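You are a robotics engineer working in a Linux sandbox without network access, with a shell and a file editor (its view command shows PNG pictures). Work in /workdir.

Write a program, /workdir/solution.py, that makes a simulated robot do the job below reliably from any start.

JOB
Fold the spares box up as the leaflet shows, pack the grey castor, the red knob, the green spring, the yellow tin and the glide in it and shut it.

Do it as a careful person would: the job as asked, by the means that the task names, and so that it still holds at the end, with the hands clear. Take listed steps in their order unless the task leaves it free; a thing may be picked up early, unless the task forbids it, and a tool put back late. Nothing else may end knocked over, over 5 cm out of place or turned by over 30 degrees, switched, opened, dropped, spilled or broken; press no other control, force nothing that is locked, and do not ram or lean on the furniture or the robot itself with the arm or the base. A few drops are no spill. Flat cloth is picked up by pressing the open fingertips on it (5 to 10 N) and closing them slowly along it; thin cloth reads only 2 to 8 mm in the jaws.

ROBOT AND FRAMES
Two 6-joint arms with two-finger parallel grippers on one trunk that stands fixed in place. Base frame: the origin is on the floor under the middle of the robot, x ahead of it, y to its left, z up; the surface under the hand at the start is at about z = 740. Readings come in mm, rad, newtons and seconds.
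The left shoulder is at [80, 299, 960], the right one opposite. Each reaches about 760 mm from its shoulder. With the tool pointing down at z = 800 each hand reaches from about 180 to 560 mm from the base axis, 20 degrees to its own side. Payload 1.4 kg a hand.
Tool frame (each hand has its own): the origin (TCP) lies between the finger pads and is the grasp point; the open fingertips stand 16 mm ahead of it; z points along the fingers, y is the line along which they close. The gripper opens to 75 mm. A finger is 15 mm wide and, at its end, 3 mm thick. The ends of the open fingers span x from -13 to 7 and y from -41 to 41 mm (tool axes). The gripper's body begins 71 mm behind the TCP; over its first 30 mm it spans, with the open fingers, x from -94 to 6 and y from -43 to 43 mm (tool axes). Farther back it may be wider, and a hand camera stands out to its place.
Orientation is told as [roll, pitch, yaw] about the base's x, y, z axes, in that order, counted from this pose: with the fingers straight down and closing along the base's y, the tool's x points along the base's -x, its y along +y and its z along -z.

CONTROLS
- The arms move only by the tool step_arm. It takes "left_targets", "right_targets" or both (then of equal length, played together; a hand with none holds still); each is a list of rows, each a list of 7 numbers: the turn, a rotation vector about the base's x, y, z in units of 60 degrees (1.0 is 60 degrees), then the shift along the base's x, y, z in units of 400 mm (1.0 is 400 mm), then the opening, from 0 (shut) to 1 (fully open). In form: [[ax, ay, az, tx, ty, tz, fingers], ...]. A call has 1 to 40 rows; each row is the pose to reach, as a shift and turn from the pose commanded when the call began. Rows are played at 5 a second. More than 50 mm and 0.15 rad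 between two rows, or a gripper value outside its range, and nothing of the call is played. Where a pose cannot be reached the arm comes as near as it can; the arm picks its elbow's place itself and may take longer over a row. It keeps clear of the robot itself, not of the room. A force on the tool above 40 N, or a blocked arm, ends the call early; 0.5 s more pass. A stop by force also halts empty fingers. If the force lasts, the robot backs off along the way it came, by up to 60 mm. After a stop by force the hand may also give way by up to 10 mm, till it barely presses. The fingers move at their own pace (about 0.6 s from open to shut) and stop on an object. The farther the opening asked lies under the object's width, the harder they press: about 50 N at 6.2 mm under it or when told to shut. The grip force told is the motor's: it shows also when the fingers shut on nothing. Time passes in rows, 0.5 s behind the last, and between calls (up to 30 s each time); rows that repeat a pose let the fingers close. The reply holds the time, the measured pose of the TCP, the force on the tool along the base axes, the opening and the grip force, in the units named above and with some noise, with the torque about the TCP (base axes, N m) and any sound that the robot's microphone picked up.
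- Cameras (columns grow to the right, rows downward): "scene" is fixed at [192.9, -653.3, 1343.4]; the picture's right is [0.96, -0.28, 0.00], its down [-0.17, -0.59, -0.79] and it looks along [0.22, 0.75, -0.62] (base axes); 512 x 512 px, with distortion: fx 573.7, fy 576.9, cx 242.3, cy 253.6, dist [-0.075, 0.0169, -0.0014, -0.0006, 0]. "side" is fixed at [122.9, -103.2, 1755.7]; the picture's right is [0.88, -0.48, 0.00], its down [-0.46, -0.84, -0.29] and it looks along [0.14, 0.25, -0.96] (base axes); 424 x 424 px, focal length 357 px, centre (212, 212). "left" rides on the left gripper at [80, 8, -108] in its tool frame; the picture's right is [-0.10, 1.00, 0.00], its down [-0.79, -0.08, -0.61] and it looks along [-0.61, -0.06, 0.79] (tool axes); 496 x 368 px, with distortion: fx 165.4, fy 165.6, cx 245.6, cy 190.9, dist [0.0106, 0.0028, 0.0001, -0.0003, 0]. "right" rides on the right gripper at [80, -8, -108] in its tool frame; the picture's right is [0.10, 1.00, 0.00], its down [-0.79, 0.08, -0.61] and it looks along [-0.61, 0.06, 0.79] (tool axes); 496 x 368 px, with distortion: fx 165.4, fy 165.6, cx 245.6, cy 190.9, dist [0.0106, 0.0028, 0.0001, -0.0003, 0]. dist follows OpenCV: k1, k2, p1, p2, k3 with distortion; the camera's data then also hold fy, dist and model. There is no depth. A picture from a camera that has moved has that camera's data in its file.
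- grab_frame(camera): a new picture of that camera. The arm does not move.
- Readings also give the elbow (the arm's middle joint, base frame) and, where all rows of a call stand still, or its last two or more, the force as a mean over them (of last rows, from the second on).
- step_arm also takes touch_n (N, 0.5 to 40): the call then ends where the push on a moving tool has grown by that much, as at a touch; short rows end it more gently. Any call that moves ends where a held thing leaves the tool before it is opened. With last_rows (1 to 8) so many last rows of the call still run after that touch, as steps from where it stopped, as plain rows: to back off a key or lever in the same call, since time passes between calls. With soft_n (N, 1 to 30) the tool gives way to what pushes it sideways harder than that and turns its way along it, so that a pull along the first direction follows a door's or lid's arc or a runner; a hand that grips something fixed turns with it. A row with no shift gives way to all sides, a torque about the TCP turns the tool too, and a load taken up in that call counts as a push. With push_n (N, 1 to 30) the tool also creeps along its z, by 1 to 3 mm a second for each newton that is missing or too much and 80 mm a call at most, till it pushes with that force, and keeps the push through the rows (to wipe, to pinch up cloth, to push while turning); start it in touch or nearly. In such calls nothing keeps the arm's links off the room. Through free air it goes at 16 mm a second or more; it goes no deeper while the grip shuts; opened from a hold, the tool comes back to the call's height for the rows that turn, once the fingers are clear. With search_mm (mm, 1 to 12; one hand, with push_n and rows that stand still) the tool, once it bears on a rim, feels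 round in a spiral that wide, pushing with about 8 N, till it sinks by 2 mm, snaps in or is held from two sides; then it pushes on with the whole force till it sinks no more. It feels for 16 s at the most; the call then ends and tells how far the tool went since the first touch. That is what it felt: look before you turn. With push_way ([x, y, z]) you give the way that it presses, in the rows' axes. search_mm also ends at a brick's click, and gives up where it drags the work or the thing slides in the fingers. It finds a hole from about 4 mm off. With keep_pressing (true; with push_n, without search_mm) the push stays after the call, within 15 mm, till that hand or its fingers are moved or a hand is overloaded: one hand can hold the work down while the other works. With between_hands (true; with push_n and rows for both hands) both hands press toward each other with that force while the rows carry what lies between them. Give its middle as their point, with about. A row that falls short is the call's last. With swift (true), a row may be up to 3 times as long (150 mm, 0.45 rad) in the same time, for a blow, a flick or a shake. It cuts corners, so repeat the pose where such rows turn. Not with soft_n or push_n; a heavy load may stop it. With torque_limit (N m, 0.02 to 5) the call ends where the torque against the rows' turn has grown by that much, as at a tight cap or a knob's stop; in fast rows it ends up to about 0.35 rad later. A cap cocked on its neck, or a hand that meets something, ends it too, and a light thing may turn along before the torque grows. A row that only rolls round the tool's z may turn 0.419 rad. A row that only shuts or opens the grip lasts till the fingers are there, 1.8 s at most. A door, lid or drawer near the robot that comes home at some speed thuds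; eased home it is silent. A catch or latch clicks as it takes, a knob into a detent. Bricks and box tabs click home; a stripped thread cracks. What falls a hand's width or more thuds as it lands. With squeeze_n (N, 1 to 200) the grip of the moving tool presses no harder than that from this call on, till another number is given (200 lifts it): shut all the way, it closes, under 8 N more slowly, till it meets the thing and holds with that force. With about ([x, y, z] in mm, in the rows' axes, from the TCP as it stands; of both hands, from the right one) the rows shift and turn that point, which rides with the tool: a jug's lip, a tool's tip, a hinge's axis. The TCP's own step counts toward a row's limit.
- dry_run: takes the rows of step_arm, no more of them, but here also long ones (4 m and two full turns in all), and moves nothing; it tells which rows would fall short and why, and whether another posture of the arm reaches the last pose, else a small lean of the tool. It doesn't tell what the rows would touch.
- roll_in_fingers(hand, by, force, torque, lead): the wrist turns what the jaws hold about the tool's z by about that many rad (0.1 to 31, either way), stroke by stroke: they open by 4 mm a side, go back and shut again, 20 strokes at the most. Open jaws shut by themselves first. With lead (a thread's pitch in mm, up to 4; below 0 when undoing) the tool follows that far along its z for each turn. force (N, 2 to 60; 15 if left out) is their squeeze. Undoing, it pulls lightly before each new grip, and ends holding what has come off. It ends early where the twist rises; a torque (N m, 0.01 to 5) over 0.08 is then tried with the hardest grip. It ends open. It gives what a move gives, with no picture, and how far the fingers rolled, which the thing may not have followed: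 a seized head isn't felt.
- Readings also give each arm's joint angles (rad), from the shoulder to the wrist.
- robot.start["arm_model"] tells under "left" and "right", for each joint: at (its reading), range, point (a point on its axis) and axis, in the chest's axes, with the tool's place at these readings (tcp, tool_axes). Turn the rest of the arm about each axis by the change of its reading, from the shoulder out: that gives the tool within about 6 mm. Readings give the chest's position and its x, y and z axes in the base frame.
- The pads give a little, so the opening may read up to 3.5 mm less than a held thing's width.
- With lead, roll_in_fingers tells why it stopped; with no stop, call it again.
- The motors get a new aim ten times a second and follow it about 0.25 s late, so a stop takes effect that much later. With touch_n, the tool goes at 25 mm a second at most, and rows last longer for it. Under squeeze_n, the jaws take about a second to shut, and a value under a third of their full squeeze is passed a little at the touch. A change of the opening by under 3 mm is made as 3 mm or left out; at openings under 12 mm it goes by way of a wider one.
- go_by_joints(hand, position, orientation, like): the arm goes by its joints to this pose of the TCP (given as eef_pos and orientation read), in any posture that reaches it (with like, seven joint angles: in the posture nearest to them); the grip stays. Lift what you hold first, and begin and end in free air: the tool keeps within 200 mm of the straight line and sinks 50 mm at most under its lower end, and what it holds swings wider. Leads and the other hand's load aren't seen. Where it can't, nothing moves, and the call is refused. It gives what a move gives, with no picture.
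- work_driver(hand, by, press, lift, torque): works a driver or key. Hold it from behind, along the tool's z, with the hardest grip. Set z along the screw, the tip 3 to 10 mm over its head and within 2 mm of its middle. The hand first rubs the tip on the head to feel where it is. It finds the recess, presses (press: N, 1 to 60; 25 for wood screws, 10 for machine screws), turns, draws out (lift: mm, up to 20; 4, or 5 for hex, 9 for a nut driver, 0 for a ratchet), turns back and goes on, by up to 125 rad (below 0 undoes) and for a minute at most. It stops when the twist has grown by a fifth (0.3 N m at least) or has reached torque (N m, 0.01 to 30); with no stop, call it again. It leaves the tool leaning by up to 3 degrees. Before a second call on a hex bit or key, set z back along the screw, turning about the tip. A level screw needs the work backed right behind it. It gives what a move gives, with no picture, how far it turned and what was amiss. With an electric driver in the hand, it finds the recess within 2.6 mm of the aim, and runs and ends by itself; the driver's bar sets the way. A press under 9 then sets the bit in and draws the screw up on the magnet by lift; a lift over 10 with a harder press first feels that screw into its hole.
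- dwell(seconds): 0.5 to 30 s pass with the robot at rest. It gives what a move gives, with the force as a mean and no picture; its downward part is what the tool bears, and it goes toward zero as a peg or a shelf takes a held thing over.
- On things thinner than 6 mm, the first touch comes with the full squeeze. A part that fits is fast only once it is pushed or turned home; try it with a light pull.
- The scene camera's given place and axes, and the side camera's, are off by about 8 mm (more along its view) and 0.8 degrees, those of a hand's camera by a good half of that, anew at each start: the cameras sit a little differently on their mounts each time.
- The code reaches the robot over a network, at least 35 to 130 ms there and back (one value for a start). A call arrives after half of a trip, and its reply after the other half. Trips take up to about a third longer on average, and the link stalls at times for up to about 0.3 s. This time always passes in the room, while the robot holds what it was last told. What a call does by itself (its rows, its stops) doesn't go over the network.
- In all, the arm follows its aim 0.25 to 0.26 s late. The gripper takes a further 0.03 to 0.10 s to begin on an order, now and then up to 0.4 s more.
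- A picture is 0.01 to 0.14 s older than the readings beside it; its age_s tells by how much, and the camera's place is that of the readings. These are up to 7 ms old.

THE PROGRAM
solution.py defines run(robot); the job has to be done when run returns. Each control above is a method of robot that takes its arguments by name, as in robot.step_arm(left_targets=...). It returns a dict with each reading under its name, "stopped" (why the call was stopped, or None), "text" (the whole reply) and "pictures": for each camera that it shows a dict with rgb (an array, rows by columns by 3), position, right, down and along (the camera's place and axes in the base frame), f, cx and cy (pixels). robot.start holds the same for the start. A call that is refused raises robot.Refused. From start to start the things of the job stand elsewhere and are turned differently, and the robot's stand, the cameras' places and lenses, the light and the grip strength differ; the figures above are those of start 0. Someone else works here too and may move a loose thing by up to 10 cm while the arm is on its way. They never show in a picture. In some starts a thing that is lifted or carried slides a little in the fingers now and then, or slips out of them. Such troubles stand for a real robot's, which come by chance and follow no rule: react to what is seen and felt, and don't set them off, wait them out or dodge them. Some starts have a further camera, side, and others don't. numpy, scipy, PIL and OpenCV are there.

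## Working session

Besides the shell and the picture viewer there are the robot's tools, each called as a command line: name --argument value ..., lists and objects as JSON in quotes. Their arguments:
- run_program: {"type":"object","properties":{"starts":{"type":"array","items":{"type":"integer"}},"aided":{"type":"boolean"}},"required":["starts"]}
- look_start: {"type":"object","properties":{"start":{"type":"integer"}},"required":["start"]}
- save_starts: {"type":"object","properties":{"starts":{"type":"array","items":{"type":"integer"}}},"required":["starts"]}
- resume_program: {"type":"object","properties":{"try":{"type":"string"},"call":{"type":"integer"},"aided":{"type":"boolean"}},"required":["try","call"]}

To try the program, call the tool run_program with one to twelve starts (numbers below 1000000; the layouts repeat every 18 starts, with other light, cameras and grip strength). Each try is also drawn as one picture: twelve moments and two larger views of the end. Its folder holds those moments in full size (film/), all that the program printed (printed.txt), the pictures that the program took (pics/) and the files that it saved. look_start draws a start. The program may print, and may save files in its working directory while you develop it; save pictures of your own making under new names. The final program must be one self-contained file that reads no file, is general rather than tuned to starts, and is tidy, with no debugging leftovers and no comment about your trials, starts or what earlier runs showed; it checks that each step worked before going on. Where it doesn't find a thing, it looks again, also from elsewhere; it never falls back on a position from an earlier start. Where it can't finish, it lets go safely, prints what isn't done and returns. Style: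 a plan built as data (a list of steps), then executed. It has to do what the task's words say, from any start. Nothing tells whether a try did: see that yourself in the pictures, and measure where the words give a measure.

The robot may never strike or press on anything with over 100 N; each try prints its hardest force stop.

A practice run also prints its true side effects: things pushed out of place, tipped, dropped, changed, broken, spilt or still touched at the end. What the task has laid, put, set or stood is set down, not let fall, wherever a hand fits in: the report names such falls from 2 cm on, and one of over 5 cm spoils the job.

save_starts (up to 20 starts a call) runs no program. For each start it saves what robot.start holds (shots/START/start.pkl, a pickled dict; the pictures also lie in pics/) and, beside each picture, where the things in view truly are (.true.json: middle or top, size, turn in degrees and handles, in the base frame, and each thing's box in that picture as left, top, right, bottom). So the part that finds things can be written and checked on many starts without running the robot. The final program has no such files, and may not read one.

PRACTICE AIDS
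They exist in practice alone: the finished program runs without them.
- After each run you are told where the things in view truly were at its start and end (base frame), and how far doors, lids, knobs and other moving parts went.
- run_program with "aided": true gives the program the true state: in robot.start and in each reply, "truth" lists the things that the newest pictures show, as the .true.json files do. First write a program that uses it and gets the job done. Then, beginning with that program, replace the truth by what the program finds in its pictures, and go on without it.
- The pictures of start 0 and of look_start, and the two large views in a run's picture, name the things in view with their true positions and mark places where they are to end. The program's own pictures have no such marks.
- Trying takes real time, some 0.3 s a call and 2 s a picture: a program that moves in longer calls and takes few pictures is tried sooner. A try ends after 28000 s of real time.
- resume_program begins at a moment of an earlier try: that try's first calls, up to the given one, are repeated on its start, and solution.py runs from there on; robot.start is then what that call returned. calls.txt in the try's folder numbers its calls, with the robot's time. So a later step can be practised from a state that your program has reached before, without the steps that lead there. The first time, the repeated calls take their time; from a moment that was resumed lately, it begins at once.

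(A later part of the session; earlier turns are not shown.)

```bash
cd /workdir; sed -n 288,330p src/e_move.py; cat src/d_plan.py
```

```text
        for arm in self.arms:
            (takes, costs, _), (sets, set_costs, _) = (self.rate(arm, s.moves(arm, s.options)) for s in (taking, setting))
            apart = np.minimum(apart, [costs.min(initial=np.inf), set_costs.min(initial=np.inf)])
            for grasp, cost in zip(taking.options[takes], costs):
                same = (setting.options[sets, :2] == grasp * [bool(self.spares[name].period), 1]).all(1)
                if same.any() and cost + set_costs[same].min() < best:
                    best, choice = cost + set_costs[same].min(), (arm, grasp, replace(setting, options=setting.options[sets[same]]))
        if choice is None or best > apart.sum() + slack:
            raise NoRoom(f'no hand can carry the {name} there')
        return choice

    def sight(self, arm, name):
        """Look for a spare where it should be; says how far off it is."""
        spare, lens, self.handled = self.spares[name], self.picture(arm), name
        self.fit([lens])
        for reach in (20, 120):
            score, pose = spare.match(lens, spare.pose[:2, 3], reach, spare.pose[2, 3] - TABLE)
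            others = [other.pose for other in self.spares.values() if other is not spare and other.pose is not None]
            if score > 0.66 and all(gap(pose, other)[0] > 22 for other in others):
                if spare.period:
                    turns = [pose @ rigid(spin(2, a)) for a in rad(np.arange(0, 360, spare.period))]
                    pose = min(turns, key=lambda turned: gap(turned, spare.pose)[1])
                (distance, angle), spare.pose, self.handled = gap(pose, spare.pose), pose, None
                return distance + 20 * angle
        raise Trouble(f'the {name} is not where it was')

    def carry(self, name, goals, costs, slack=np.inf):
        """Pick a spare up and set it down at the best of these poses."""
        spare, taking = self.spares[name], self.taking(name)
        for tolerance in (9, 9, 12, 16, 20):
            arm, grasp, setting = self.plan_carry(name, taking, self.setting(name, goals, costs), slack)
            self.park(self.other(arm))
            self.travel(arm, taking.moves(arm, grasp)[0].pose, OPEN).wait(2)
            self.play()
            if self.sight(arm, name) > tolerance:
                continue
            self.follow(arm, taking.moves(arm, grasp)[1:2])
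            self.play()
            if self.sight(arm, name) < tolerance:
                break
        else:
            raise Trouble(f'the {name} does not stay where it is seen')
        self.handled, (_, above, down, grip, lift) = name, taking.moves(arm, grasp)
from c_sight import *
# ---------------------------------------------------------------- choosing and making moves

SHELF = np.array([[1, 0, 0, 170], [0, 1, 0, 436], [0, -1, 0, 436], [0, 0, 1, 853], [0, 0, -1, -790.0]])
SHOULDER = 62  # radius of an arm's foot on the shelf
UNLIMITED = 200
SHORT_ROW = re.compile(r'(left|right) hand out of reach[^:]*: row (\d+)(?:.*?short by ([\d.]+) mm and ([\d.]+) rad)?')


@dataclass
class Move:
    """A waypoint of a stroke. Pose, push and point hold one entry for each option of the stroke."""
    pose: np.ndarray
    opening: float = 0.0
    force: np.ndarray = (0.0, 0.0, 0.0)
    torque: np.ndarray = (0.0, 0.0, 0.0)
    at: np.ndarray = (0.0, 0.0, 16.0)
    folds: dict = field(default_factory=dict)   # creases that the stroke has bent by then
    touches: tuple = ()                         # panels or spares that the pads may touch
    box: np.ndarray = None                      # where the stroke has dragged the box by then
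    grip: float = 0.0                           # how far under `opening` the jaws are asked to go
    step: float = 30.0
    pause: int = 0
    cost: np.ndarray = 0.0                      # how little each option is liked

    def push(self):
        return np.concatenate(np.broadcast_arrays(self.force, self.torque), -1).astype(float)


@dataclass
class Stroke:
    """The ways to do one thing: rows of options, and an arm's moves for such rows."""
    options: np.ndarray
    moves: callable
    mismatch: callable = None  # of a hold: how badly each row suits the working hand's option


def penalty(margin):
    return np.where(margin > 0, np.exp(-np.maximum(margin, 0)), np.inf)


def arm_gap(one, many):
    """Least distance of one arm's beads from each set of the other's."""
    one, many = (np.float32(points - [350, 0, 850]) for points in (one, many))
    square = (many * many).sum(-1)[..., None] + (one * one).sum(-1) - 2 * many @ one.T
    return (np.sqrt(np.maximum(square, 0)) - np.float32(RADII[:, None] + RADII)).min((1, 2))


class Hands:
    """Both arms, what is known of the table, and moves that keep clear of it."""

    def __init__(self, robot):
        self.robot, self.belief = robot, Belief()
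        self.arms = [Arm(name, robot.start, self.belief.x[Belief.ARM[name]]) for name in ('left', 'right')]
        self.gains = {arm: white_balance(robot.start['pictures'][arm.name]) for arm in self.arms}
        self.spares, self.packed, self.obstacles, self.clicks = {}, [], [], 0
        self.sights = {arm: Lens(robot.start['pictures'][arm.name], 1, arm) for arm in self.arms}
        for arm, lens in self.sights.items():
            lens.pose = arm.plan @ MOUNT[arm.name]
            lens.hide(self.shapes(arm, arm.q, 0)[0], RADII, SHELF)
            self.belief.see_fingertips(lens)

    def other(self, arm):
        return self.arms[arm is self.arms[0]]

    def call(self, control, **arguments):
        return getattr(self.robot, control)(**arguments)

    def play(self, **options):
        """Play the queued rows of both arms together, and go on past harmless hitches."""
        hitches = 0
        while any(arm.rows for arm in self.arms):
            trouble, harm = self.play_some(options)
            hitches += harm
            if hitches >= 1:
                for arm in self.arms:
                    arm.restart()
                raise Trouble(f'a move was cut short: {trouble}')

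    def play_some(self, options):
        """One call of step_arm; returns what cut it short, if anything did, and how bad that is, from 0 to 1."""
        busy = [arm for arm in self.arms if arm.rows]
        for arm in busy:
            arm.rows[:1] = [(T, arm.rows[0][1]) for T in rows_to(arm.aim, arm.rows[0][0])]
        count = max(len(arm.rows) for arm in busy)
        try:
            reply = self.call('step_arm', **{arm.name + '_targets': arm.wait(count - len(arm.rows)).targets() for arm in busy},
                              **options)
        except self.robot.Refused as refusal:
            return refusal, 1
        self.clicks += reply['text'].count('click')
        stop, shorts = reply['stopped'] or '', SHORT_ROW.findall(reply['text'])
        last = min(count, 40, *map(int, re.findall(r'in row (\d+)', stop)), *[int(short[1]) for short in shorts])
        shorts = {name: (float(mm or 30), float(angle or 0.1)) for name, _, mm, angle in shorts}
        for arm in self.arms:
            arm.read(reply)
            if stop:
                arm.aim, arm.rows = arm.told, arm.wait(1).rows[last - 1 if arm in busy else 0:]
            elif arm in busy:
                arm.played(last, shorts.get(arm.name, (0, 0)))
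        if stop:
            return stop, 0.25 if 'left the tool' in stop and not any(arm.load for arm in self.arms) else 1
        return 'out of reach', sum(0.05 + mm / 100 + angle for mm, angle in shorts.values())

    def level(self):
        """Let the arm with fewer queued rows wait for the other."""
        for arm in self.arms:
            arm.wait(max(len(self.other(arm).rows) - len(arm.rows), 0))

    def picture(self, arm):
        lens = Lens(self.call('grab_frame', camera=arm.name)['pictures'][arm.name], self.gains[arm], arm)
        arm.told = lens.pose @ inverse(MOUNT[arm.name])
        lens.bent = arm.bent_joints()
        if arm.width > OPEN - 1:
            self.belief.see_fingertips(lens)
        lens.pose = self.belief.camera(lens, self.belief.x)
        bodies = [self.shapes(each, each.joints(each.pose()), each.width)[0] for each in self.arms]
        lens.hide(np.vstack(bodies), np.tile(RADII, 2), SHELF)
        return lens

    def adopt(self, lenses, share, belief, poses, least=0.45):
        """Take over a fit if it found enough of the card's outline; says whether it did."""
        if share >= least:
            self.belief = belief
            for lens, pose in zip(lenses, poses):
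                lens.pose = pose
            for arm in self.arms:
                arm.calibration = belief.x[Belief.ARM[arm.name]]
        return share >= least

    def fit(self, lenses):
        return self.adopt(lenses, *self.belief.fitted(lenses))

    def look(self, arm):
        """Correct the belief by a picture; only an outline that is nowhere near it is a trouble."""
        lens = self.picture(arm)
        fit = self.belief.fitted([lens])
        if not self.adopt([lens], *fit) and fit[0] < 0.3:
            raise Trouble('the box is not where it was')

    def shapes(self, arm, q, opening, push=np.zeros(6), at=TIP):
        """Beads of the arm as it stands, beads as its controller sees it, and the room left to its joints.

        A posture in which something has gone wrong counts as tight, so that the next try takes another.
        """
        aim, foot = arm.aim_joints(q, push, at), arm.foot(arm.calibration)
        driven = joints_of(arm.side, foot @ chain(arm.side, aim + arm.calibration[:6])[2])
        room = [joint_room(aim), joint_room(driven), *[0.01 + 0.4 * np.linalg.norm(q - bad, axis=-1) for bad in arm.mishaps]]
        return apply(foot, arm_beads(arm.side, q, opening)), arm_beads(arm.side, aim, opening), np.min(room, 0)

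    def margins(self, shapes, folds={}, touches=(), box=None, bulk=0.0):
        """Clearances, each in units of what is comfortable; `bulk` is how far a load stands out from the fingertips."""
        real, aimed, room = shapes
        tips, pads = np.zeros((2, len(RADII)), np.float32)
        tips[TIP_BEADS] = pads[PAD_BEADS] = 999
        radii = RADII + bulk * (tips > 0)
        card, things = np.full((2,) + real.shape[:-1], 999, np.float32)
        local = np.float32(apply(inverse(self.belief.box() if box is None else box), real))
        for name, frame in panel_frames(self.belief.folds() | folds).items():
            card = np.minimum(card, card_distance(local, name, frame) + pads * (name in touches))
        for name, spare in self.spares.items():
            if spare.pose is not None:
                things = np.minimum(things, spare.distance(real) + pads * (name in touches))
        for planes in self.obstacles:
            things = np.minimum(things, (solid_distance(real, planes) - RADII - 6) / 2 + RADII)
        body = np.minimum(solid_distance(real, SHELF), solid_distance(aimed, SHELF))
        body[..., :HAND] = np.minimum(body, np.hypot(aimed[..., 0] - 66, abs(aimed[..., 1]) - 300) - SHOULDER)[..., :HAND]
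        clearances = [(card - 1, 5), (things - 1, 5), (real[..., 2] - TABLE + tips * (bulk == 0), 3), (body - 2, 5)]
        return np.stack([room / 0.06] + [(d - radii).min(-1) / unit for d, unit in clearances], -1)

    def rate(self, arm, moves):
        """The options of a stroke that can be made: their numbers, their costs and their beads at each move."""
        count = max(len(move.pose) for move in moves)
        joints = [np.broadcast_to(arm.joints(move.pose), (count, 6)) for move in moves]
        keep = np.flatnonzero(joint_room(np.array(joints)).min(0) > -0.05)
        cost, shapes = np.zeros((len(keep), 5)), []
        for move, q in zip(moves, joints):
            if not len(keep):
                break
            push, at = np.broadcast_to(move.push(), (count, 6)), np.broadcast_to(move.at, (count, 3))
            shape = self.shapes(arm, q[keep], move.opening, push[keep], at[keep])
            cost = np.maximum(cost, penalty(self.margins(shape, move.folds, move.touches, move.box)))
            good = np.isfinite(cost).all(1)
            keep, cost, shapes = keep[good], cost[good], [s[:, good] for s in shapes + [np.array(shape[:2])]]
        return keep, cost.sum(1) + np.broadcast_to(sum(move.cost for move in moves), count)[keep], np.array(shapes)

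    def present(self, arm):
        return self.shapes(arm, arm.q, arm.width, arm.push, arm.at)

    def choose(self, stroke, hold=None, arms=None):
        """The least cost of a stroke, its arm and option, and the other arm's option for holding meanwhile."""
        best, choice = np.inf, None
        for arm in arms or self.arms:
            moves = stroke.moves(arm, stroke.options)
            keep, cost, shapes = self.rate(arm, moves)
            if not len(keep):
                continue
            if hold is None:
                if arms and self.other(arm).push.any():
                    beside = self.present(self.other(arm))
                    cost += penalty((np.min([arm_gap(beside[k], shape[k]) for shape in shapes for k in (0, 1)], 0) - 5) / 8)
                if cost.min() < best:
                    best, choice = cost.min(), (arm, stroke.options[keep[cost.argmin()]], None)
                continue
            holding = hold.moves(self.other(arm), hold.options)
            holding += [replace(holding[-1], folds=move.folds, cost=0) for move in moves if move.folds]
            held, held_cost, held_shapes = self.rate(self.other(arm), holding)
            for i in np.argsort(cost)[:200 * bool(len(held))]:
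                total = cost[i] + held_cost + hold.mismatch(hold.options[held], stroke.options[keep[i]])
                crowding = np.zeros(len(held))
                for shape in shapes[::-1, :, i]:
                    for k in (0, 1):
                        j = np.flatnonzero(total + crowding < best)
                        crowding[j] = np.maximum(crowding[j], penalty((arm_gap(shape[k], held_shapes[-1, k, j]) - 5) / 8))
                j = np.argmin(total + crowding)
                if total[j] + crowding[j] < best:
                    best, choice = total[j] + crowding[j], (arm, stroke.options[keep[i]], hold.options[held[j]])
        return best, choice

    def clearances(self, arm, q, opening):
        """The margins of an arm in free air, and last its margin from the other arm."""
        other = self.other(arm)
        beside, shapes = self.present(other), self.shapes(arm, q, opening)
        apart = np.minimum(arm_gap(beside[0], shapes[0]), arm_gap(beside[1], shapes[1]))
        return np.c_[self.margins(shapes, bulk=arm.bulk), (apart - (5 if other.push.any() else 25)) / 8]

    def route(self, arm, goal, opening):
        """The legs, in joint angles, of a free way to a pose, or None; the opening changes after the first leg."""
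        margins = functools.partial(self.clearances, arm)

        def toll(q, room):
            height = chain(arm.side, q)[2][:, 2, 3] - TABLE
            return 0.1 + np.exp(-np.clip(room / 3, -2, None)).sum(1) + height / 500 * (arm.load is not None)

        start, end = arm.joints(np.array([arm.plan, goal]))
        first, last = margins(start[None], arm.width)[0], margins(end[None], opening)[0]
        allowed = np.minimum(0, np.minimum(first, np.r_[last[:-1], 0]) - 0.3)
        spread = grid((230, 330, 450), np.array([0, 130, 260, 400]) * arm.side, (830, 900, 970))
        vias = [[arm.home], *[place(T[:3, :3], spread) for T in (arm.plan, goal)],
                *[shift([0, 0, 0, -60], np.array([0, 0, 80, 0]) * arm.side, [45, 110, 30, 30]) @ T for T in (arm.plan, goal)]]
        vias = np.vstack([(start + end) / 2, arm.joints(np.vstack(vias))])
        nodes = np.vstack([start, end, vias[(margins(vias, opening) >= allowed).all(1)]])
        rows = np.ceil(np.max(abs(nodes[:, None] - nodes) / [0.06, 0.07, 0.09, 0.11, 0.11, 0.13], -1) + 1e-6)
        tolls = toll(nodes, margins(nodes, opening))
        cost, legs = rows * np.minimum(tolls[:, None], tolls) + 0.2, {}
        cost[0, 1] = np.inf
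        while True:
            before, way = dijkstra(cost, indices=0, return_predecessors=True)[1], [1]
            if before[1] < 0:
                return None
            while way[0]:
                way.insert(0, before[way[0]])
            if all(leg in legs for leg in zip(way, way[1:])):
                return [legs[leg] for leg in zip(way, way[1:])]
            for i, j in zip(way, way[1:]):
                if (i, j) not in legs:
                    legs[i, j] = q = np.linspace(nodes[i], nodes[j], int(rows[i, j]) + 1)[1:]
                    room = margins(q, opening if i else arm.width)
                    cost[i, j] = toll(q, room).sum() + 0.2 if (room >= allowed).all() else np.inf

    def travel(self, arm, goal, opening=None, ask=True):
        """Queue a move through free air; the other arm makes way if it has to."""
        opening, other = arm.opening if opening is None else opening, self.other(arm)
        legs = self.route(arm, goal, opening)
        if legs is None and ask and not other.push.any():
            self.travel(other, other.home, ask=False)
            self.play()
            legs = self.route(arm, goal, opening)
        if legs is None:
            raise Trouble(f'no free way for the {arm.name} arm')
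        arm.swing(legs[0])
        arm.opening = opening
        return arm.swing(np.vstack(legs[1:]))

    def park(self, arm):
        if gap(arm.plan, arm.home)[0] > 25:
            self.travel(arm, arm.home)
            self.play()

    def follow(self, arm, moves, holder=None):
        """Queue a stroke; the hand that holds the work leans against its sideways push."""
        for move in moves:
            arm.go(move.pose, move.push(), max(move.opening - move.grip, 0), np.array(move.at), move.step)
            arm.wait(move.pause)
            if holder:
                holder.wait(max(0, len(arm.rows) - len(holder.rows) - 1))
                holder.go(holder.plan, np.r_[-0.45 * move.push()[:2], holder.push[2]])
```

```bash
cd /workdir; cat src/a_base.py src/b_arm.py
```

```text
"""Folds the spares box as its leaflet shows, packs the five spares and shuts it.

Lengths are mm, forces N, angles of creases degrees. The box frame has its origin on the table
under the middle of the base, x towards a side wall and y towards the lid.
"""
import copy
import functools
import itertools
import re
from dataclasses import dataclass, field, replace

import cv2
import numpy as np
from scipy.sparse.csgraph import dijkstra
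from scipy.spatial.transform import Rotation

TABLE = 740.0
UP = np.array([0.0, 0.0, 1.0])
rad = np.radians


class Trouble(Exception):
    """A step did not go as planned."""


class NoRoom(Trouble):
    """No way was found for the hands to do something."""


# ---------------------------------------------------------------- geometry

def spin(axis, angle):
    """Rotation(s) about the x (0), y (1) or z (2) axis."""
    c, s = np.cos(angle), np.sin(angle)
    i, j = (axis + 1) % 3, (axis + 2) % 3
    R = np.zeros(np.shape(angle) + (3, 3))
    R[..., axis, axis] = 1
    R[..., i, i], R[..., i, j], R[..., j, i], R[..., j, j] = c, -s, s, c
    return R


def turn(vector):
    return cv2.Rodrigues(np.array(vector, float))[0]


def rotvec(R):
    return Rotation.from_matrix(R).as_rotvec()


def vec(x, y, z):
    return np.stack(np.broadcast_arrays(x, y, z), -1).astype(float)


def times(R, v):
    v = np.asarray(v, float)
    return v @ R.T if R.ndim == 2 else (R @ v[..., None])[..., 0]


def rigid(R=np.eye(3), p=(0, 0, 0)):
    T = np.zeros(np.broadcast_shapes(R.shape[:-2], np.shape(p)[:-1]) + (4, 4))
    T[..., :3, :3], T[..., :3, 3], T[..., 3, 3] = R, p, 1
    return T


def shift(x, y, z):
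    return rigid(p=vec(x, y, z))


def apply(T, points):
    return times(T[..., :3, :3], points) + T[..., :3, 3]


def inverse(T):
    R = np.swapaxes(T[..., :3, :3], -1, -2)
    return rigid(R, -times(R, T[..., :3, 3]))


def nudge(x):
    return rigid(turn(x[3:6]), x[:3])


def gap(A, B):
    """Distance and angle between two poses."""
    return np.linalg.norm(B[:3, 3] - A[:3, 3]), np.linalg.norm(rotvec(B[:3, :3] @ A[:3, :3].T))


def blend(A, B, u):
    R = turn(u * rotvec(B[:3, :3] @ A[:3, :3].T)) @ A[:3, :3]
    return rigid(R, A[:3, 3] + u * (B[:3, 3] - A[:3, 3]))


def flat_pose(x, y, yaw):
    return rigid(spin(2, yaw), vec(x, y, TABLE))


def moved(planes, T):
    """The planes (outward normal, offset) of a convex solid after a rigid motion."""
    normals = planes[:, :3] @ T[:3, :3].T
    return np.hstack([normals, planes[:, 3:] + normals @ T[:3, 3:]])


def beyond(points, planes):
    """For each plane, how far the points lie outside it."""
    planes = planes.astype(points.dtype)
    return (planes[:, :3] @ points.reshape(-1, 3).T - planes[:, 3:]).reshape(len(planes), *points.shape[:-1])


def solid_distance(points, planes):
    return beyond(points, planes).max(0)


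def capped(vector, length):
    return vector / max(np.linalg.norm(vector) / length, 1)


def grid(*axes):
    return np.array(list(itertools.product(*axes)), float)


# ---------------------------------------------------------------- the blank

HALF = 1.5   # half the thickness of the card
WALL = 53.0  # from the crease at a wall's foot to the one at its top


@dataclass
class Panel:
    """A convex piece of card; it lies `way` from its crease, which is `offset` from the origin."""
    parent: str
    way: tuple
    offset: float
    corners: np.ndarray

    def __post_init__(self):
        V = np.array(self.corners, float)
        if np.sum(V[:, 0] * np.roll(V[:, 1], -1) - V[:, 1] * np.roll(V[:, 0], -1)) < 0:
            V = V[::-1]
        self.corners = V
        sides = np.roll(V, -1, 0) - V
        lengths = np.hypot(*sides.T)
        sides = sides / lengths[:, None]
        normals = vec(sides[:, 1], -sides[:, 0], 0)
        self.planes = np.vstack([[0, 0, 1, HALF], [0, 0, -1, HALF],
                                 np.c_[normals, np.sum(normals[:, :2] * V, 1)]])
        self.edge_points = np.array([[*(a + d * t), z, *d, 0] for a, d, n in zip(V, sides, lengths)
                                     for t in np.arange(min(5, n / 2), n - 1, 6) for z in (HALF, -HALF)])
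        self.width = (V @ self.way).max() - self.offset
        self.length = np.ptp(V @ self.way[::-1])


def make_panels():
    def band(x0, y0, x1, y1):
        return [(x0, y0), (x1, y1), (-x1, y1), (-x0, y0)]

    panels = {'base': Panel('', (0, 0), 0, band(96.6, -76.5, 96.6, 76.5)),
              'front': Panel('base', (0, -1), 76.5, band(96.6, -76.5, 96.6, -129.5)),
              'top': Panel('front', (0, -1), 129.5, band(93.8, -129.5, 93.8, -136.6)),
              'inner': Panel('top', (0, -1), 136.6, band(93.8, -136.6, 90.9, -189.2)),
              'back': Panel('base', (0, 1), 76.5, band(96.6, 76.5, 96.6, 129.5)),
              'lid': Panel('back', (0, 1), 129.5, band(92.9, 129.5, 92.9, 273.4)),
              'flap': Panel('lid', (0, 1), 272.5, band(87.2, 273.4, 75.4, 317.2))}
    tab = np.array([(36, -189.2), (36, -192.1), (68, -192.1), (68, -189.2)])
    side = np.array([(96.6, -73.3), (149.8, -73.3), (149.8, 73.3), (96.6, 73.3)])
    ear = np.array([(99.5, 73.3), (147.9, 73.3), (147.9, 113.9), (138, 133.7), (99.5, 133.7)])
    wing = np.array([(92.9, 135.5), (107, 141.3), (122, 157.7), (137, 185.3), (137, 248.7), (92.9, 266.2)])
    for s, name in ((1, 'right '), (-1, 'left ')):
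        panels[name + 'tab'] = Panel('inner', (0, -1), 189.2, tab * [s, 1])
        panels[name + 'side'] = Panel('base', (s, 0), 96.6, side * [s, 1])
        panels[name + 'back ear'] = Panel(name + 'side', (0, 1), 73.3, ear * [s, 1])
        panels[name + 'front ear'] = Panel(name + 'side', (0, -1), 73.3, ear * [s, -1])
        panels[name + 'wing'] = Panel('lid', (s, 0), 92, wing * [s, 1])
    return panels


PANELS = make_panels()
CREASES = [name for name in PANELS if name != 'base' and not name.endswith('tab')]
SIDES, WINGS = ('right side', 'left side'), ('right wing', 'left wing')
FRONT_EARS, BACK_EARS = ('right front ear', 'left front ear'), ('right back ear', 'left back ear')
EARS = BACK_EARS + FRONT_EARS
FRONT = ('front', 'top', 'inner')


def panel_frames(folds):
    """For each panel, the map from the flat blank (z = 0 in mid card) to the box frame."""
    frames = {'base': shift(0, 0, HALF)}
    for name, panel in list(PANELS.items())[1:]:
        x, y = panel.way
        hinge = vec(x, y, 0) * panel.offset
        R = turn(vec(y, -x, 0) * rad(folds.get(name, 0.0)))
        frames[name] = frames[panel.parent] @ rigid(R, hinge - R @ hinge)
    return frames


def crease_frame(name):
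    """On the flat blank: origin on the panel's crease, x along the panel, z up."""
    x = vec(*PANELS[name].way, 0)
    return rigid(np.c_[x, np.cross(UP, x), UP], x * PANELS[name].offset)


def rest_after(fold):
    """The angle that a crease springs back to."""
    return max(0.0, 0.59 * (fold - 15.5), fold - 69)


def crease_moment(name, angle, rest):
    """N mm to hold a crease, which now rests at `rest`, at this angle."""
    farthest = min(max(rest, 0) / 0.59 + 15.5, max(rest, 0) + 69)
    share = np.clip((angle - rest) / (farthest - rest), 0, 1)
    ears = np.interp(angle, [130, 150], [0, 230]) if name.endswith('side') else 0  # their roots meet the walls
    share *= 0.5 if name in ('top', 'inner') else 1
    return PANELS[name].length * (1.5 + 0.0116 * max(angle, farthest)) * share + ears


def card_distance(points, name, frame):
    """Distance of points from a panel."""
    out = np.maximum(beyond(points, moved(PANELS[name].planes, frame)), 0)
    return np.sqrt((out[0] + out[1]) ** 2 + out[2:].max(0) ** 2)
from a_base import *
# ---------------------------------------------------------------- the arms

DOWN = np.diag([-1.0, 1.0, -1.0])
LOWEST = np.array([-2.583, -1.536, 0.38, -1.536, 0.035, -2.059])
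HIGHEST = np.array([3.019, 2.059, 3.054, 1.536, 3.107, 2.059])
STIFFNESS = np.array([75, 72, 75, 21, 18, 15.0])      # N m / rad of the servos
DRAG = np.array([3.5, 10, 7, 5, 6, 6]) * 1e-3         # rad by which friction makes a joint trail
FLEX = np.array([1, 1.2, 0.5, 5, 7, 3]) * 1e-3        # rad / N m that the encoders do not see
PLAY = np.array([2.6, 0.6, 0, 0, 1, 0.7]) * 1e-3      # rad of backlash
LINK_WEIGHTS = np.array([0, 1.4, 1, 0.45, 0.4, 0.75]) * 9.81
TIP = np.array([0, 0, 16.0])
OPEN = 75.0


def chain(side, q):
    """Points on the six joint axes, the axes, and the tool's pose. side: 1 left, -1 right."""
    q = np.moveaxis(q, -1, 0)
    A0 = spin(2, q[0])
    A1 = A0 @ spin(1, q[1])
    A2 = A1 @ spin(1, q[2] - np.pi / 2)
    A3 = A2 @ spin(1, q[3] - np.pi / 2)
    A4 = A3 @ spin(0, np.pi / 2 - q[4])
    A5 = A4 @ spin(2, -q[5])
    steps = [0 * A0[..., 0] + [60, -300, 960], A0 @ [20, 0, 0], A1 @ [0, 0, 264], A2 @ [245, 0, 60],
             A3 @ [0, 0, -74], 0 * A0[..., 0], A5 @ [-44, 0, -166.3]]
    mirror = np.array([1, -side, 1])
    points = np.cumsum(np.stack(steps, -2), -2) * mirror
    axes = np.stack([A0[..., 2], A0[..., 1], A0[..., 1], A0[..., 1], -A3[..., 0], -A4[..., 2]], -2)
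    R = A5 @ DOWN * np.outer(mirror, mirror)
    return points[..., :6, :], axes * mirror * -side, rigid(R, points[..., 6, :])


def joints_of(side, T):
    """Joint angles for tool pose(s); beyond its reach the elbow comes out over-stretched."""
    mirror = np.array([1, -side, 1])
    M = T[..., :3, :3] * np.outer(mirror, mirror) @ DOWN
    wrist = T[..., :3, 3] * mirror + M @ [44, 0, 166.3] - [60, -300, 960]
    q0 = np.arctan2(wrist[..., 1], wrist[..., 0])
    N = spin(2, -q0) @ M
    pitch = np.arctan2(N[..., 0, 2], N[..., 2, 2])
    out = np.hypot(wrist[..., 0], wrist[..., 1]) - 20 + 74 * np.sin(pitch)
    up = wrist[..., 2] + 74 * np.cos(pitch)
    upper, fore = 264.0, np.hypot(245, 60)
    cosine = (out ** 2 + up ** 2 - upper ** 2 - fore ** 2) / (2 * upper * fore)
    bend = np.arccos(np.clip(cosine, -1, 1))
    q1 = np.arctan2(out, up) - np.arctan2(fore * np.sin(bend), upper + fore * np.cos(bend))
    q2 = bend + np.arctan2(60, 245) - np.maximum(cosine - 1, 0)
    return np.stack([q0, q1, q2, pitch - q1 - q2 + np.pi, np.arccos(np.clip(-N[..., 1, 2], -1, 1)),
                     -np.arctan2(N[..., 1, 0], N[..., 1, 1])], -1)


def joint_room(q):
    return np.minimum(q - LOWEST, HIGHEST - q).min(-1)


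def hand(yaw, lean_x=0.0, lean_y=0.0):
    """Tool orientation: fingers down, turned by yaw, then their tips swung towards +x and +y."""
    return spin(1, -rad(lean_x)) @ spin(0, rad(lean_y)) @ spin(2, rad(yaw)) @ DOWN


def place(R, point, at=TIP):
    """The tool pose with orientation R that has the tool's point `at` at `point`."""
    return rigid(R, np.asarray(point, float) - times(R, at))


def rows_to(A, B):
    """The poses of the fewest rows that lead from one pose to another."""
    distance, angle = gap(A, B)
    n = int(max(distance / 48, angle / 0.145)) + 1
    return [blend(A, B, k / n) for k in range(1, n + 1)]


class Arm:
    """Turns true poses and wanted forces into rows for a soft arm with calibration errors.

    The calibration holds six joint offsets, the camera's mount and the pose of the arm's foot.
    """

    def __init__(self, name, reply, calibration):
        self.name, self.side = name, 1 if name == 'left' else -1
        self.calibration = calibration
        self.heading = np.zeros(6)
        self.at, self.load, self.bulk, self.mishaps = TIP, None, 0.0, []
        self.home = place(hand(15 * self.side), [290, 400 * self.side, 930])
        self.read(reply)
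        self.opening, self.aim = OPEN, self.told
        self.restart()

    def read(self, reply):
        R = Rotation.from_euler('xyz', reply[self.name + '_orientation']).as_matrix() @ DOWN
        self.told = rigid(R, reply[self.name + '_eef_pos'])
        self.force = np.array(reply[self.name + '_force'], float)
        self.width = float(reply[self.name + '_width'])

    def restart(self):
        """Drop the queued rows and plan on from where the tool is."""
        self.rows, self.push, self.last_row = [], np.zeros(6), self.aim
        self.plan = self.pose()
        self.q = self.joints(self.plan)

    def foot(self, calibration):
        centre = np.array([60, 300 * self.side, 960.0])
        R = turn(calibration[15:18])
        return rigid(R, centre + calibration[12:15] - R @ centre)

    def joints(self, T):
        return joints_of(self.side, inverse(self.foot(self.calibration)) @ T)

    def yielding(self, q, push, at):
        """What the joints give unseen under weight and push, and the torques of the push."""
        P, Z, T = chain(self.side, q)
        lever = apply(T, at)[..., None, :] - P
        torque = np.sum(np.cross(Z, lever) * push[..., None, :3] + Z * push[..., None, 3:], -1) * 1e-3
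        centres = (P + P[..., [0, 2, 3, 4, 4, 5], :]) / 2
        centres[..., 5, :] += 70 * Z[..., 5, :]
        carried = np.triu(np.ones((6, 6))) * LINK_WEIGHTS
        moment = carried @ centres - P * carried.sum(1)[:, None]
        weight = (moment[..., 0] * Z[..., 1] - moment[..., 1] * Z[..., 0]) * 1e-3
        return FLEX * (weight - torque) - PLAY * np.clip(self.heading + torque / 0.3, -1, 1), torque

    def aim_joints(self, q, push, at):
        give, torque = self.yielding(q, push, at)
        return q - self.calibration[:6] - give + torque / STIFFNESS

    def softness(self, T, at=TIP):
        """The matrix of how far (mm / N) a point of the tool gives way."""
        P, Z, tool = chain(self.side, self.joints(T))
        speed = np.cross(Z, apply(tool, at)[..., None, :] - P)
        return np.swapaxes(speed, -1, -2) @ (speed / STIFFNESS[:, None]) * 1e-3

    def firmest(self, T, at=TIP):
        """The hardest press downwards that does not take the aim so far off that the arm counts as blocked."""
        return np.minimum(19, 88 / np.linalg.norm(self.softness(T, at)[..., 2], axis=-1))

    def bent_joints(self):
        q = joints_of(self.side, self.told)
        return q + self.yielding(q, self.push, self.at)[0]

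    def pose(self, calibration=None, bent=None):
        """Where the tool truly is."""
        calibration = self.calibration if calibration is None else calibration
        bent = self.bent_joints() if bent is None else bent
        return self.foot(calibration) @ chain(self.side, bent + calibration[:6])[2]

    def lag(self):
        return apply(self.plan, self.at) - apply(self.pose(), self.at)

    def force_for(self, offset):
        """The force by which the aim has to change to move the tool's point so far, rather too little than too much."""
        return np.linalg.solve(self.softness(self.plan, self.at) + 0.3 * np.eye(3), offset)

    def add(self, q, push):
        self.heading = np.clip(self.heading + 3 * (q - self.q) / DRAG, -1, 1)
        aim = self.aim_joints(q, push, self.at) + DRAG * self.heading
        T = chain(self.side, np.clip(aim, LOWEST - 0.025, HIGHEST + 0.025))[2]
        self.rows += [(row, self.opening) for row in rows_to(self.last_row, T)]
        self.last_row, self.q = T, q

    def go(self, T, push=(), opening=None, at=None, step=30.0):
        """Queue a straight move of the tool's point `at`, ending with this force and torque there."""
        push = np.r_[push, np.zeros(6 - len(push))]
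        self.opening = self.opening if opening is None else opening
        self.at = self.at if at is None else at
        point = rigid(p=self.at)
        distance, angle = gap(self.plan @ point, T @ point)
        n = int(max(distance / step, angle / 0.12, np.linalg.norm((push - self.push)[:3]) / 4.5)) + 1
        for u in np.arange(1, n + 1) / n:
            pose = blend(self.plan @ point, T @ point, u) @ inverse(point)
            self.add(self.joints(pose), self.push + u * (push - self.push))
        self.plan, self.push = T, push
        return self

    def swing(self, path):
        """Queue a free move through these joint angles."""
        self.push = np.zeros(6)
        for q in path:
            self.add(q, self.push)
        self.plan = self.foot(self.calibration) @ chain(self.side, self.q)[2]
        return self

    def wait(self, rows=1, opening=None):
        self.opening = self.opening if opening is None else opening
        self.rows += [(self.last_row, self.opening)] * rows
        return self

    def targets(self):
        return [[*rotvec(T[:3, :3] @ self.aim[:3, :3].T) / rad(60), *(T[:3, 3] - self.aim[:3, 3]) / 400, opening / OPEN]
                for T, opening in self.rows[:40]]

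    def played(self, count, short=(0, 0)):
        """Take rows off the queue, the last of which fell short by this distance and angle."""
        before, last = [self.aim, *[T for T, _ in self.rows]][count - 1:count + 1]
        self.aim = blend(last, before, min(1, np.max(np.divide(short, np.maximum(gap(before, last), (1, 0.02))))))
        self.rows = self.rows[count:]

    def rise(self, height):
        return self.go(self.plan).go(shift(0, 0, height) @ self.plan)


def beads(a, b, n):
    return np.linspace(a, b, n)


def finger_beads():
    """Spheres (x, y, z, radius) that fill one shut finger, from its tip up."""
    rows = []
    for depth, n in ((2, 2), (11, 3), (23, 4), (38, 5), (56, 5), (74, 5)):
        taper = np.interp(np.linspace(0, 1, n), [0, 0.35, 1], [0.3 if depth > 30 else 0.12, 0.28, 0.12])
        radius = (3.5 + depth * taper) / 2
        x = np.linspace(7 - radius[0], -8 - 1.08 * depth + radius[-1], n)
        rows.append(np.c_[x, radius, np.full(n, 16 - depth), radius])
    return np.vstack(rows)


FINGER = finger_beads()
BODY = np.vstack([beads((-10, -29, -86, 23), (-76, -26, -86, 23), 3), beads((-10, 29, -86, 23), (-76, 26, -86, 23), 3),
                  beads((-44, 0, -115, 33), (-44, 0, -175, 33), 3), beads((10, 0, -125, 14), (86, 0, -116, 20), 4)])
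HAND = 2 * len(FINGER) + len(BODY)
TIP_BEADS = np.flatnonzero(np.tile(FINGER[:, 2] > 0, 2))
PAD_BEADS = np.flatnonzero(np.tile(FINGER[:, 2] > -45, 2))
RADII = np.r_[FINGER[:, 3], FINGER[:, 3], BODY[:, 3], [36] * 2, [38] * 5, [42, 48, 52], [50, 46, 44, 44]]


def arm_beads(side, q, opening):
    """Centres of the spheres (RADII) that fill fingers, hand, wrist and arm."""
    P, Z, T = chain(side, q)
    finger = FINGER[:, :3] + vec(0, np.asarray(opening)[..., None] / 2, 0)
    tool = np.concatenate([finger, finger * [1, -1, 1], np.broadcast_to(BODY[:, :3], finger.shape[:-2] + (len(BODY), 3))], -2)
    shoulder, elbow, fore, wrist = (P[..., k:k + 1, :] for k in (1, 2, 3, 4))
    forward = Z[..., 4:5, :] * side
    return np.concatenate([tool @ np.swapaxes(T[..., :3, :3], -1, -2) + T[..., None, :3, 3],
                           wrist + forward * [[45], [70]], wrist + (fore - wrist) * [[0.55], [1]],
                           fore + (elbow - fore) * np.linspace(0.15, 1, 6)[:, None],
                           elbow + (shoulder - elbow) * np.linspace(0.18, 0.72, 4)[:, None]], -2)
```

```bash
cd /workdir; cat tmp/pic.py tmp/g3.py; grep -h -B0 -A1 "score" runs/068_start64/log.txt | head -30; cat src/c_sight.py
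```

```text
import sys;sys.path.insert(0,'/workdir/dev')
from harness import *
import json
from PIL import Image
def picture(run,call):
    d=glob.glob(f'/workdir/runs/{run}*')[0]
    grabs=[int(l.split()[0]) for l in open(d+'/calls.txt') if 'grab_frame' in l]
    fs=sorted(glob.glob(d+'/pics/*.png'),key=lambda f:int(os.path.basename(f).split('_')[0]));fs=[f for f in fs if not os.path.basename(f).startswith('000')]
    assert len(fs)==len(grabs),(len(fs),len(grabs))
    f=fs[grabs.index(call)];p=json.load(open(f[:-3]+'json'));p['rgb']=np.array(Image.open(f))[...,:3];p['cam']=f.split('_')[-1][:-4];return p
def state(run,call):
    d=glob.glob(f'/workdir/runs/{run}*')[0]
    ns=sorted(int(os.path.basename(f)[5:-4]) for f in glob.glob(d+'/state*.pkl'));n=max([k for k in ns if k<=call and k>0] or [ns[1]])
    J=Dev.resume(None,run,n);J.echo='only';return J
def lens_of(J,run,call):
    p=picture(run,call);arm=[a for a in J.arms if a.name==p['cam']][0]
    lens=Lens(p,J.gains[arm],arm);arm.told=lens.pose@inverse(MOUNT[arm.name]);arm.push=np.zeros(6);lens.bent=arm.bent_joints();lens.pose=J.belief.camera(lens,J.belief.x)
    lens.hide(J.shapes(arm,arm.joints(arm.pose()),75)[0],RADII,SHELF);lens.n=call
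    return lens
import sys;sys.path.insert(0,'/workdir/tmp')
from pic import *
from g2 import load
np.set_printoptions(precision=3,suppress=True,linewidth=200)
L={0:(341,47,-12),1:(343,-37,25),2:(325,-40,-9),3:(379,-30,-9),4:(380,-38,2),5:(323,-19,-24),6:(499,-163,-2),7:(409,-158,-7),8:(444,-48,-14),9:(378,-168,4),10:(323,-126,-28),11:(344,61,-9),12:(434,-121,-15),13:(447,-7,-8),14:(268,21,-162),15:(410,18,-3),16:(466,-51,-11),17:(384,-124,17)}
class Replay(Dev):
    echo='only';quiet=True
    def call(s,control,**k): return {'pictures':{k['camera']:picture(s.run,s.queue.pop(0))}}
    def adopt(s,lenses,share,*a,**k): s.shares.append(round(share,2));return Job.adopt(s,lenses,share,*a,**k)
    def views(s,views):
        out=[]
        for k in range(len(views)):
            ps=[picture(s.run,c) for c in s.queue[:2]]
            for p in ps:
                arm=[a for a in s.arms if a.name==p['cam']][0];arm.told=Lens(p,1,arm).pose@inverse(MOUNT[arm.name]);arm.width=75
            for p in ps: out.append(s.picture([a for a in s.arms if a.name==p['cam']][0]))
        return out
def replay(run):
    d=glob.glob(f'/workdir/runs/{run}*')[0]
    F=Fake();F.start['pictures']={n:load(d+f'/pics/000_{n}.json') for n in ('left','right')}
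    J=Replay(F);J.run=run;J.shares=[];J.queue=[int(l.split()[0]) for l in open(d+'/calls.txt') if 'grab_frame' in l][:40];return J
if __name__=='__main__':
  for d in sorted(glob.glob('/workdir/runs/068_*'))+[f'/workdir/runs/067_start{n}' for n in (37,38,42,43,45,49,52)]:
    run=d.split('/')[-1];n=int(d.split('start')[1])%18
    J=replay(run);J.seek=lambda *a:0
    J.survey();x=J.belief.x
    print(n,np.round(x[:2]-L[n][:2]),J.shares,*[I(np.r_[a.calibration[:6]*1000,a.calibration[12:15]]) for a in J.arms],flush=True)
153   score 0.88
153   sight yellow tin 1.2 [325 232]/0 true [321 231 751]/31 tilt 0
--
155   score 0.89
155   sight yellow tin 1.2 [325 233]/0 true [321 231 751]/31 tilt 0
--
165   score 0.88
165   sight yellow tin 32.7 [316 407]/0 true [311 408 751]/202 tilt 0
--
167   score 0.83
167   sight glide 1.8 [476 257]/0 true [473 258 760]/-80 tilt 0
--
169   score 0.85
169   sight glide 0.0 [476 257]/0 true [473 258 760]/-80 tilt 0
--
180   score 0.85
180   sight glide 2.8 [480 404]/0 true [476 405 760]/200 tilt 0
--
673   score 0.22 0.28
673 TROUBLE the grey castor is not where it was ['put_in:123', 'pack:405', 'carry:322', 'sight:73', 'sight:312']
--
714   score 0.87
714   sight grey castor 6.3 [ 226 -402]/0 true [ 227 -402  760]/5 tilt 90
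--
716   score 0.87
716   sight grey castor 6.0 [ 226 -405]/10 true [ 227 -402  760]/5 tilt 90
--
726   score 0.85
726   sight grey castor 3.5 [ 318 -370]/40 true [ 321 -368  760]/39 tilt 90
--
from b_arm import *
# ---------------------------------------------------------------- seeing the card

MOUNT = {'left': rigid(turn([-0.4967, -0.5469, 1.6024]), [79.8, 7.7, -107.7]),
         'right': rigid(turn([-0.5342, -0.4843, 1.4156]), [79.8, -7.7, -107.7])}
OPEN_TIPS = np.array([[6, -40, 16.5], [6, 40, 16.5]])


class Lens:
    """A picture with its camera model."""

    def __init__(self, picture, gains, arm):
        self.arm, self.bent, self.hidden = arm, None, None
        self.image = (picture['rgb'] * gains).astype(np.float32)
        self.size = np.array(self.image.shape[1::-1])
        self.focal = np.array([picture['f'], picture.get('fy', picture['f'])])
        self.centre = np.array([picture['cx'], picture['cy']])
        self.dist = np.array(picture.get('dist', np.zeros(5)), float)
        U, _, V = np.linalg.svd(np.c_[picture['right'], picture['down'], picture['along']])
        self.pose = rigid(U @ V, picture['position'])

    def warp(self, n):
        x, y = n[..., 0], n[..., 1]
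        r = np.minimum(x * x + y * y, 6.0)
        k1, k2, p1, p2, k3 = self.dist
        gain = 1 + r * (k1 + r * (k2 + r * k3))
        return np.stack([x * gain + 2 * p1 * x * y + p2 * (r + 2 * x * x),
                         y * gain + p1 * (r + 2 * y * y) + 2 * p2 * x * y], -1)

    def pixels(self, points):
        return self.warp(points[..., :2] / np.maximum(points[..., 2:], 1.0)) * self.focal + self.centre

    def rays(self, pixels):
        n = warped = (np.asarray(pixels, float) - self.centre) / self.focal
        for _ in range(5):
            n = n + warped - self.warp(n)
        return vec(n[..., 0], n[..., 1], 1)

    def shows(self, points, border=6):
        pixels = self.pixels(points)
        inside = (pixels > border).all(-1) & (pixels < self.size - 1 - border).all(-1)
        return (points[..., 2] > 25) & inside & (sample(self.hidden, pixels) < 0.01)

    def hide(self, centres, radii, solid):
        """Mark the part of the picture that these spheres and this convex solid cover."""
        pixels = np.stack(np.meshgrid(*[np.arange(1.5, n, 4) for n in self.size]), -1)
        rays, centres = self.rays(pixels).reshape(-1, 3), apply(inverse(self.pose), centres)
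        distance = np.linalg.norm(centres, axis=1)
        radii, apart = radii + 2 + 0.03 * distance, distance > radii + 32
        covered = rays @ centres[apart].T > np.outer(np.linalg.norm(rays, axis=1), np.sqrt((distance ** 2 - radii ** 2)[apart]))
        covered = covered.any(1) | (hit(moved(solid, inverse(self.pose)), rays) < np.inf)
        self.hidden = cv2.resize(np.float32(covered.reshape(pixels.shape[:2])), tuple(self.size))


def white_balance(picture):
    """Gains that take out a hand camera's colour cast, judged by the gripper's grey body."""
    grey = picture['rgb'][290:360, 200:300].mean((0, 1))
    return np.array([1.035, 1.02, 0.965]) * grey.mean() / grey


def sample(image, pixels):
    flat = pixels.astype(np.float32).reshape(len(pixels), -1, 2)
    values = cv2.remap(image, flat[..., 0], flat[..., 1], cv2.INTER_LINEAR, borderMode=cv2.BORDER_REPLICATE)
    return values.reshape(pixels.shape[:-1] + image.shape[2:])


def warmth(rgb):
    return (rgb[..., 0] - rgb[..., 2]) / (rgb[..., 0] + rgb[..., 2] + 10)


def hit(planes, rays):
    """Depth at which rays from the origin enter a convex solid."""
    slope = planes[:, :3] @ rays.T
    t = planes[:, 3:] / np.where(abs(slope) < 1e-9, 1e-9, slope)
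    enter, leave = np.where(slope < 0, t, -np.inf).max(0), np.where(slope >= 0, t, np.inf).min(0)
    return np.where((enter < leave) & (enter > 0), enter, np.inf)


def cast(frames, rays):
    """Depth of the first panel on each ray; frames map the panels to the camera."""
    return np.min([hit(moved(PANELS[name].planes, T), rays) for name, T in frames.items()], 0)


EDGE_POINTS = np.vstack([panel.edge_points for panel in PANELS.values()])
EDGE_OWNER = np.repeat(np.arange(len(PANELS)), [len(panel.edge_points) for panel in PANELS.values()])


def edge_points(frames, index=slice(None), ahead=0.0):
    T = np.array(list(frames.values()))[EDGE_OWNER[index]]
    return apply(T, EDGE_POINTS[index, :3] + ahead * EDGE_POINTS[index, 3:])


def silhouette(lens, frames, every=1):
    """The edge points on the card's outline in a picture: their numbers, pixels and outward normals."""
    points = edge_points(frames)
    pixels = lens.pixels(points)
    along = lens.pixels(edge_points(frames, ahead=1.0)) - pixels
    length = np.hypot(*along.T)
    index = np.flatnonzero(lens.shows(points) & (length * points[:, 2] / lens.focal[0] > 0.25))[::every]
    pixels, normals = pixels[index], along[index, ::-1] * [1, -1] / length[index, None]
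    card = np.array([cast(frames, lens.rays(pixels + normals * k)) < np.inf for k in (-5, -2.5, -0.15, 0.15, 2.5, 5)])
    outward, inward = card[:3].all(0) & ~card[3:].any(0), card[3:].all(0) & ~card[:3].any(0)
    normals[inward] *= -1
    keep = outward | inward
    return index[keep], pixels[keep], normals[keep]


def find_edges(image, pixels, normals, span):
    """How far along each normal the card ends against the table, and whether it was seen to."""
    span = span[:, None]
    reach = np.ceil(span.max())
    k = np.arange(-reach - 3, reach + 4.0)
    lines = pixels[:, None] + normals[:, None] * k[:, None]
    colour = np.mean([sample(image, lines + normals[:, None, ::-1] * [-j, j]) for j in (-1.2, 0, 1.2)], 0)
    u = colour[..., 0] - colour[..., 2]
    fall = (u[:, :-4] + 1.5 * u[:, 1:-3] - 1.5 * u[:, 3:-1] - u[:, 4:]) / 2.5
    inner, outer, here, k = colour[:, :-6], colour[:, 6:], fall[:, 1:-1], k[3:-3]
    good = ((here >= fall[:, :-2]) & (here > fall[:, 2:]) & (here > 12) & (abs(k) <= span) & (warmth(inner) > 0.09)
            & (warmth(outer) < np.minimum(warmth(inner) - 0.12, 0.08)))
    score = good * np.minimum(here, 45) * np.exp(-0.7 * (k / span) ** 2)
    best = score.argmax(1)
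    a, b, c = (fall[np.arange(len(pixels)), best + j] for j in range(3))
    return k[best] + np.clip(0.5 * (a - c) / np.minimum(a - 2 * b + c, -1e-6), -0.5, 0.5), score.max(1) > 0


def find_fingertip(grey, pixel, r=14):
    """The pixel of the dark fingertip near this one, if it stands against an even background."""
    u, v = pixel.astype(int)
    patch = grey[v - r:v + r + 8, u - r:u + r + 1]
    light, dark = np.median(patch[:r // 2]), np.percentile(patch[-8:], 15)
    if light < 1.5 * dark + 10:
        return None
    count, labels = cv2.connectedComponents((patch < (light + dark) / 2).astype(np.uint8))
    finger = (labels == np.bincount(labels[-1], minlength=count)[1:].argmax() + 1).astype(np.uint8)
    top = np.flatnonzero(finger.any(1))[0]
    near = cv2.dilate(finger, np.ones((5, 5)))
    ring = (cv2.dilate(near, np.ones((5, 5))) > near)[:top + 8]
    core = cv2.erode(finger, np.ones((3, 3)))[top + 4:top + 9] > 0
    if not 4 < top < len(patch) - 9 or not core.any():
        return None
    around = patch[:top + 8][ring]
    light = np.median(around)
    if around.std() > 0.08 * light:
        return None
    cover = np.clip((light - patch) / (light - np.median(patch[top + 4:top + 9][core])), 0, 1) * near
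    widths = cover.sum(1)
    row = np.interp(2.0, np.maximum.accumulate(widths[:top + 6]), np.arange(top + 6))
    middles = cover @ np.arange(2 * r + 1) / np.maximum(widths, 1e-6)
    return np.array([u - r + np.interp(row + np.arange(2, 6), np.arange(len(patch)), middles).mean(), v - r + row])


def slopes(function, x, index):
    """Jacobian of a function with respect to some entries of x."""
    value = function(x)
    J = np.zeros((len(value), len(x)))
    for i in index:
        J[:, i] = (function(x + 1e-5 * (np.arange(len(x)) == i)) - value) / 1e-5
    return J


class Belief:
    """Kalman filter for the box's place, its creases, both arms' calibration and one picture's jitter."""

    PLACE = np.arange(3)
    FOLDS = np.arange(3, 3 + len(CREASES))
    ARM = {'left': FOLDS[-1] + 1 + np.arange(18), 'right': FOLDS[-1] + 19 + np.arange(18)}
    JITTER = FOLDS[-1] + 37 + np.arange(6)

    def __init__(self):
        self.x = np.zeros(self.JITTER[-1] + 1)
        self.P = np.eye(len(self.x)) * 0.2 ** 2
        self.tips = {name: ([], []) for name in self.ARM}
        for side, index in zip((1, -1), self.ARM.values()):
            self.expect(index, [0, -0.011, 0.012] + [0] * 9 + [2, 0, -2, 0, -0.014, 0],
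                        [0.01, 0.012, 0.015, 0.04, 0.03, 0.05, 4, 4, 5] + [0.008] * 3 + [3, 4, 4, 0.008, 0.008, 0.003])
            (points, axes, tool), tie = chain(side, np.array([0, 0.3, 1.5, 1.3, 1.57, 0])), np.eye(len(self.x))
            tie[np.ix_(index[12:15], index[3:6])] = np.cross(axes, points - tool[:3, 3])[3:].T  # the wrist errs about the TCP
            self.P = tie @ self.P @ tie.T

    def box(self, x=None):
        return flat_pose(*(self.x if x is None else x)[self.PLACE])

    def folds(self, x=None):
        return dict(zip(CREASES, (self.x if x is None else x)[self.FOLDS]))

    def expect(self, index, value, deviation):
        self.x[index] = value
        self.P[index, :] = self.P[:, index] = 0
        self.P[index, index] = np.square(deviation)

    def expect_folds(self, folds, deviation):
        self.expect(self.FOLDS[[CREASES.index(name) for name in folds]], list(folds.values()), deviation)

    def loosen(self, mm):
        """Allow for the box having been nudged, and its bent creases with it."""
        bent = self.FOLDS[abs(self.x[self.FOLDS]) > 3]
        self.P[self.PLACE, self.PLACE] += np.square([mm, mm, mm / 120])
        self.P[bent, bent] = np.maximum(self.P[bent, bent], min(0.4 * mm, 4) ** 2)

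    def camera(self, lens, x):
        arm, calibration = lens.arm, x[self.ARM[lens.arm.name]]
        return arm.pose(calibration, lens.bent) @ MOUNT[arm.name] @ nudge(calibration[6:12]) @ nudge(x[self.JITTER])

    def see_fingertips(self, lens):
        """Correct a camera's mount by the open fingertips, where an earlier picture shows them alike."""
        index = self.ARM[lens.arm.name][6:12]
        for tip, sightings in zip(OPEN_TIPS, self.tips[lens.arm.name]):
            def pixel(x):
                return lens.pixels(apply(inverse(MOUNT[lens.arm.name] @ nudge(x[index])), tip))

            seen = find_fingertip(lens.image.mean(2), pixel(0 * self.x))
            if seen is None:
                continue
            sightings.append(seen)
            J, error = slopes(pixel, self.x, index), seen - pixel(self.x)
            S = J @ self.P @ J.T + 0.25 * np.eye(2)
            if error @ np.linalg.solve(S, error) < 14 and any(np.linalg.norm(seen - old) < 1 for old in sightings[:-1]):
                gain = self.P @ J.T @ np.linalg.inv(S)
                self.x, self.P = self.x + gain @ error, self.P - gain @ S @ gain.T

    def see_card(self, lens):
        """Fit the card's outline to a picture; returns the share of it that was found, and the camera's pose."""
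        self.expect(self.JITTER, 0, [0.7] * 3 + [0.002] * 3)
        x, C, W, share = self.x.copy(), self.P, np.linalg.inv(self.P), 0.8

        def view(x):
            return inverse(self.camera(lens, x)) @ self.box(x)

        for round_ in range(7):
            V, frames = view(x), panel_frames(self.folds(x))
            index, pixels, normals = silhouette(lens, {name: V @ T for name, T in frames.items()})
            if len(index) < 8:
                break

            def across(V, points):
                return np.sum(lens.pixels(apply(V, points)) * normals, 1)

            points = edge_points(frames, index)
            J = (slopes(lambda x: across(view(x), points), x, np.r_[self.PLACE, self.ARM[lens.arm.name], self.JITTER])
                 + slopes(lambda x: across(V, edge_points(panel_frames(self.folds(x)), index)), x, self.FOLDS))
            doubt = np.maximum(np.sum(J @ self.P * J, 1) * 0.36 ** round_, np.sum(J @ C * J, 1))
            span = np.clip(2.5 * np.sqrt(doubt), 3, 28)
            offset, found = find_edges(lens.image, pixels, normals, span)
            J, offset, span, change = J[found], offset[found], span[found], np.zeros(len(x))
            for k in (2, 3, 5):
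                scale = np.maximum(span / k, 0.6)
                weight = 0.2 / scale ** 2 / (1 + ((offset - J @ change) / scale) ** 2) ** 1.5
                H = W + J.T @ (J * weight[:, None])
                change = np.linalg.solve(H, J.T @ (weight * offset) - W @ (x - self.x))
            x, C = x + change, np.linalg.inv(H)
            tolerance = np.maximum(1.2, 1.8 * lens.focal[0] / apply(V, points[found])[:, 2])
            share = (np.sum(abs(offset - J @ change) < tolerance) + 8) / (len(index) + 10)
        self.x, self.P, pose = x, (C + C.T) / 2, self.camera(lens, x)
        self.x[self.JITTER] = 0
        return share, pose

    def fitted(self, lenses):
        """A copy fitted to these pictures, loosened first if that helps: the share found, the copy, the cameras' poses."""
        fits = []
        for slack in (0, 8):
            belief = copy.deepcopy(self)
            belief.loosen(slack)
            shares, poses = zip(*map(belief.see_card, lenses))
            fits.append(((np.mean(shares) + min(shares)) / 2 - slack / 120, belief, poses))
            if fits[-1][0] > 0.75:
                break
        return max(fits, key=lambda fit: fit[0])
```

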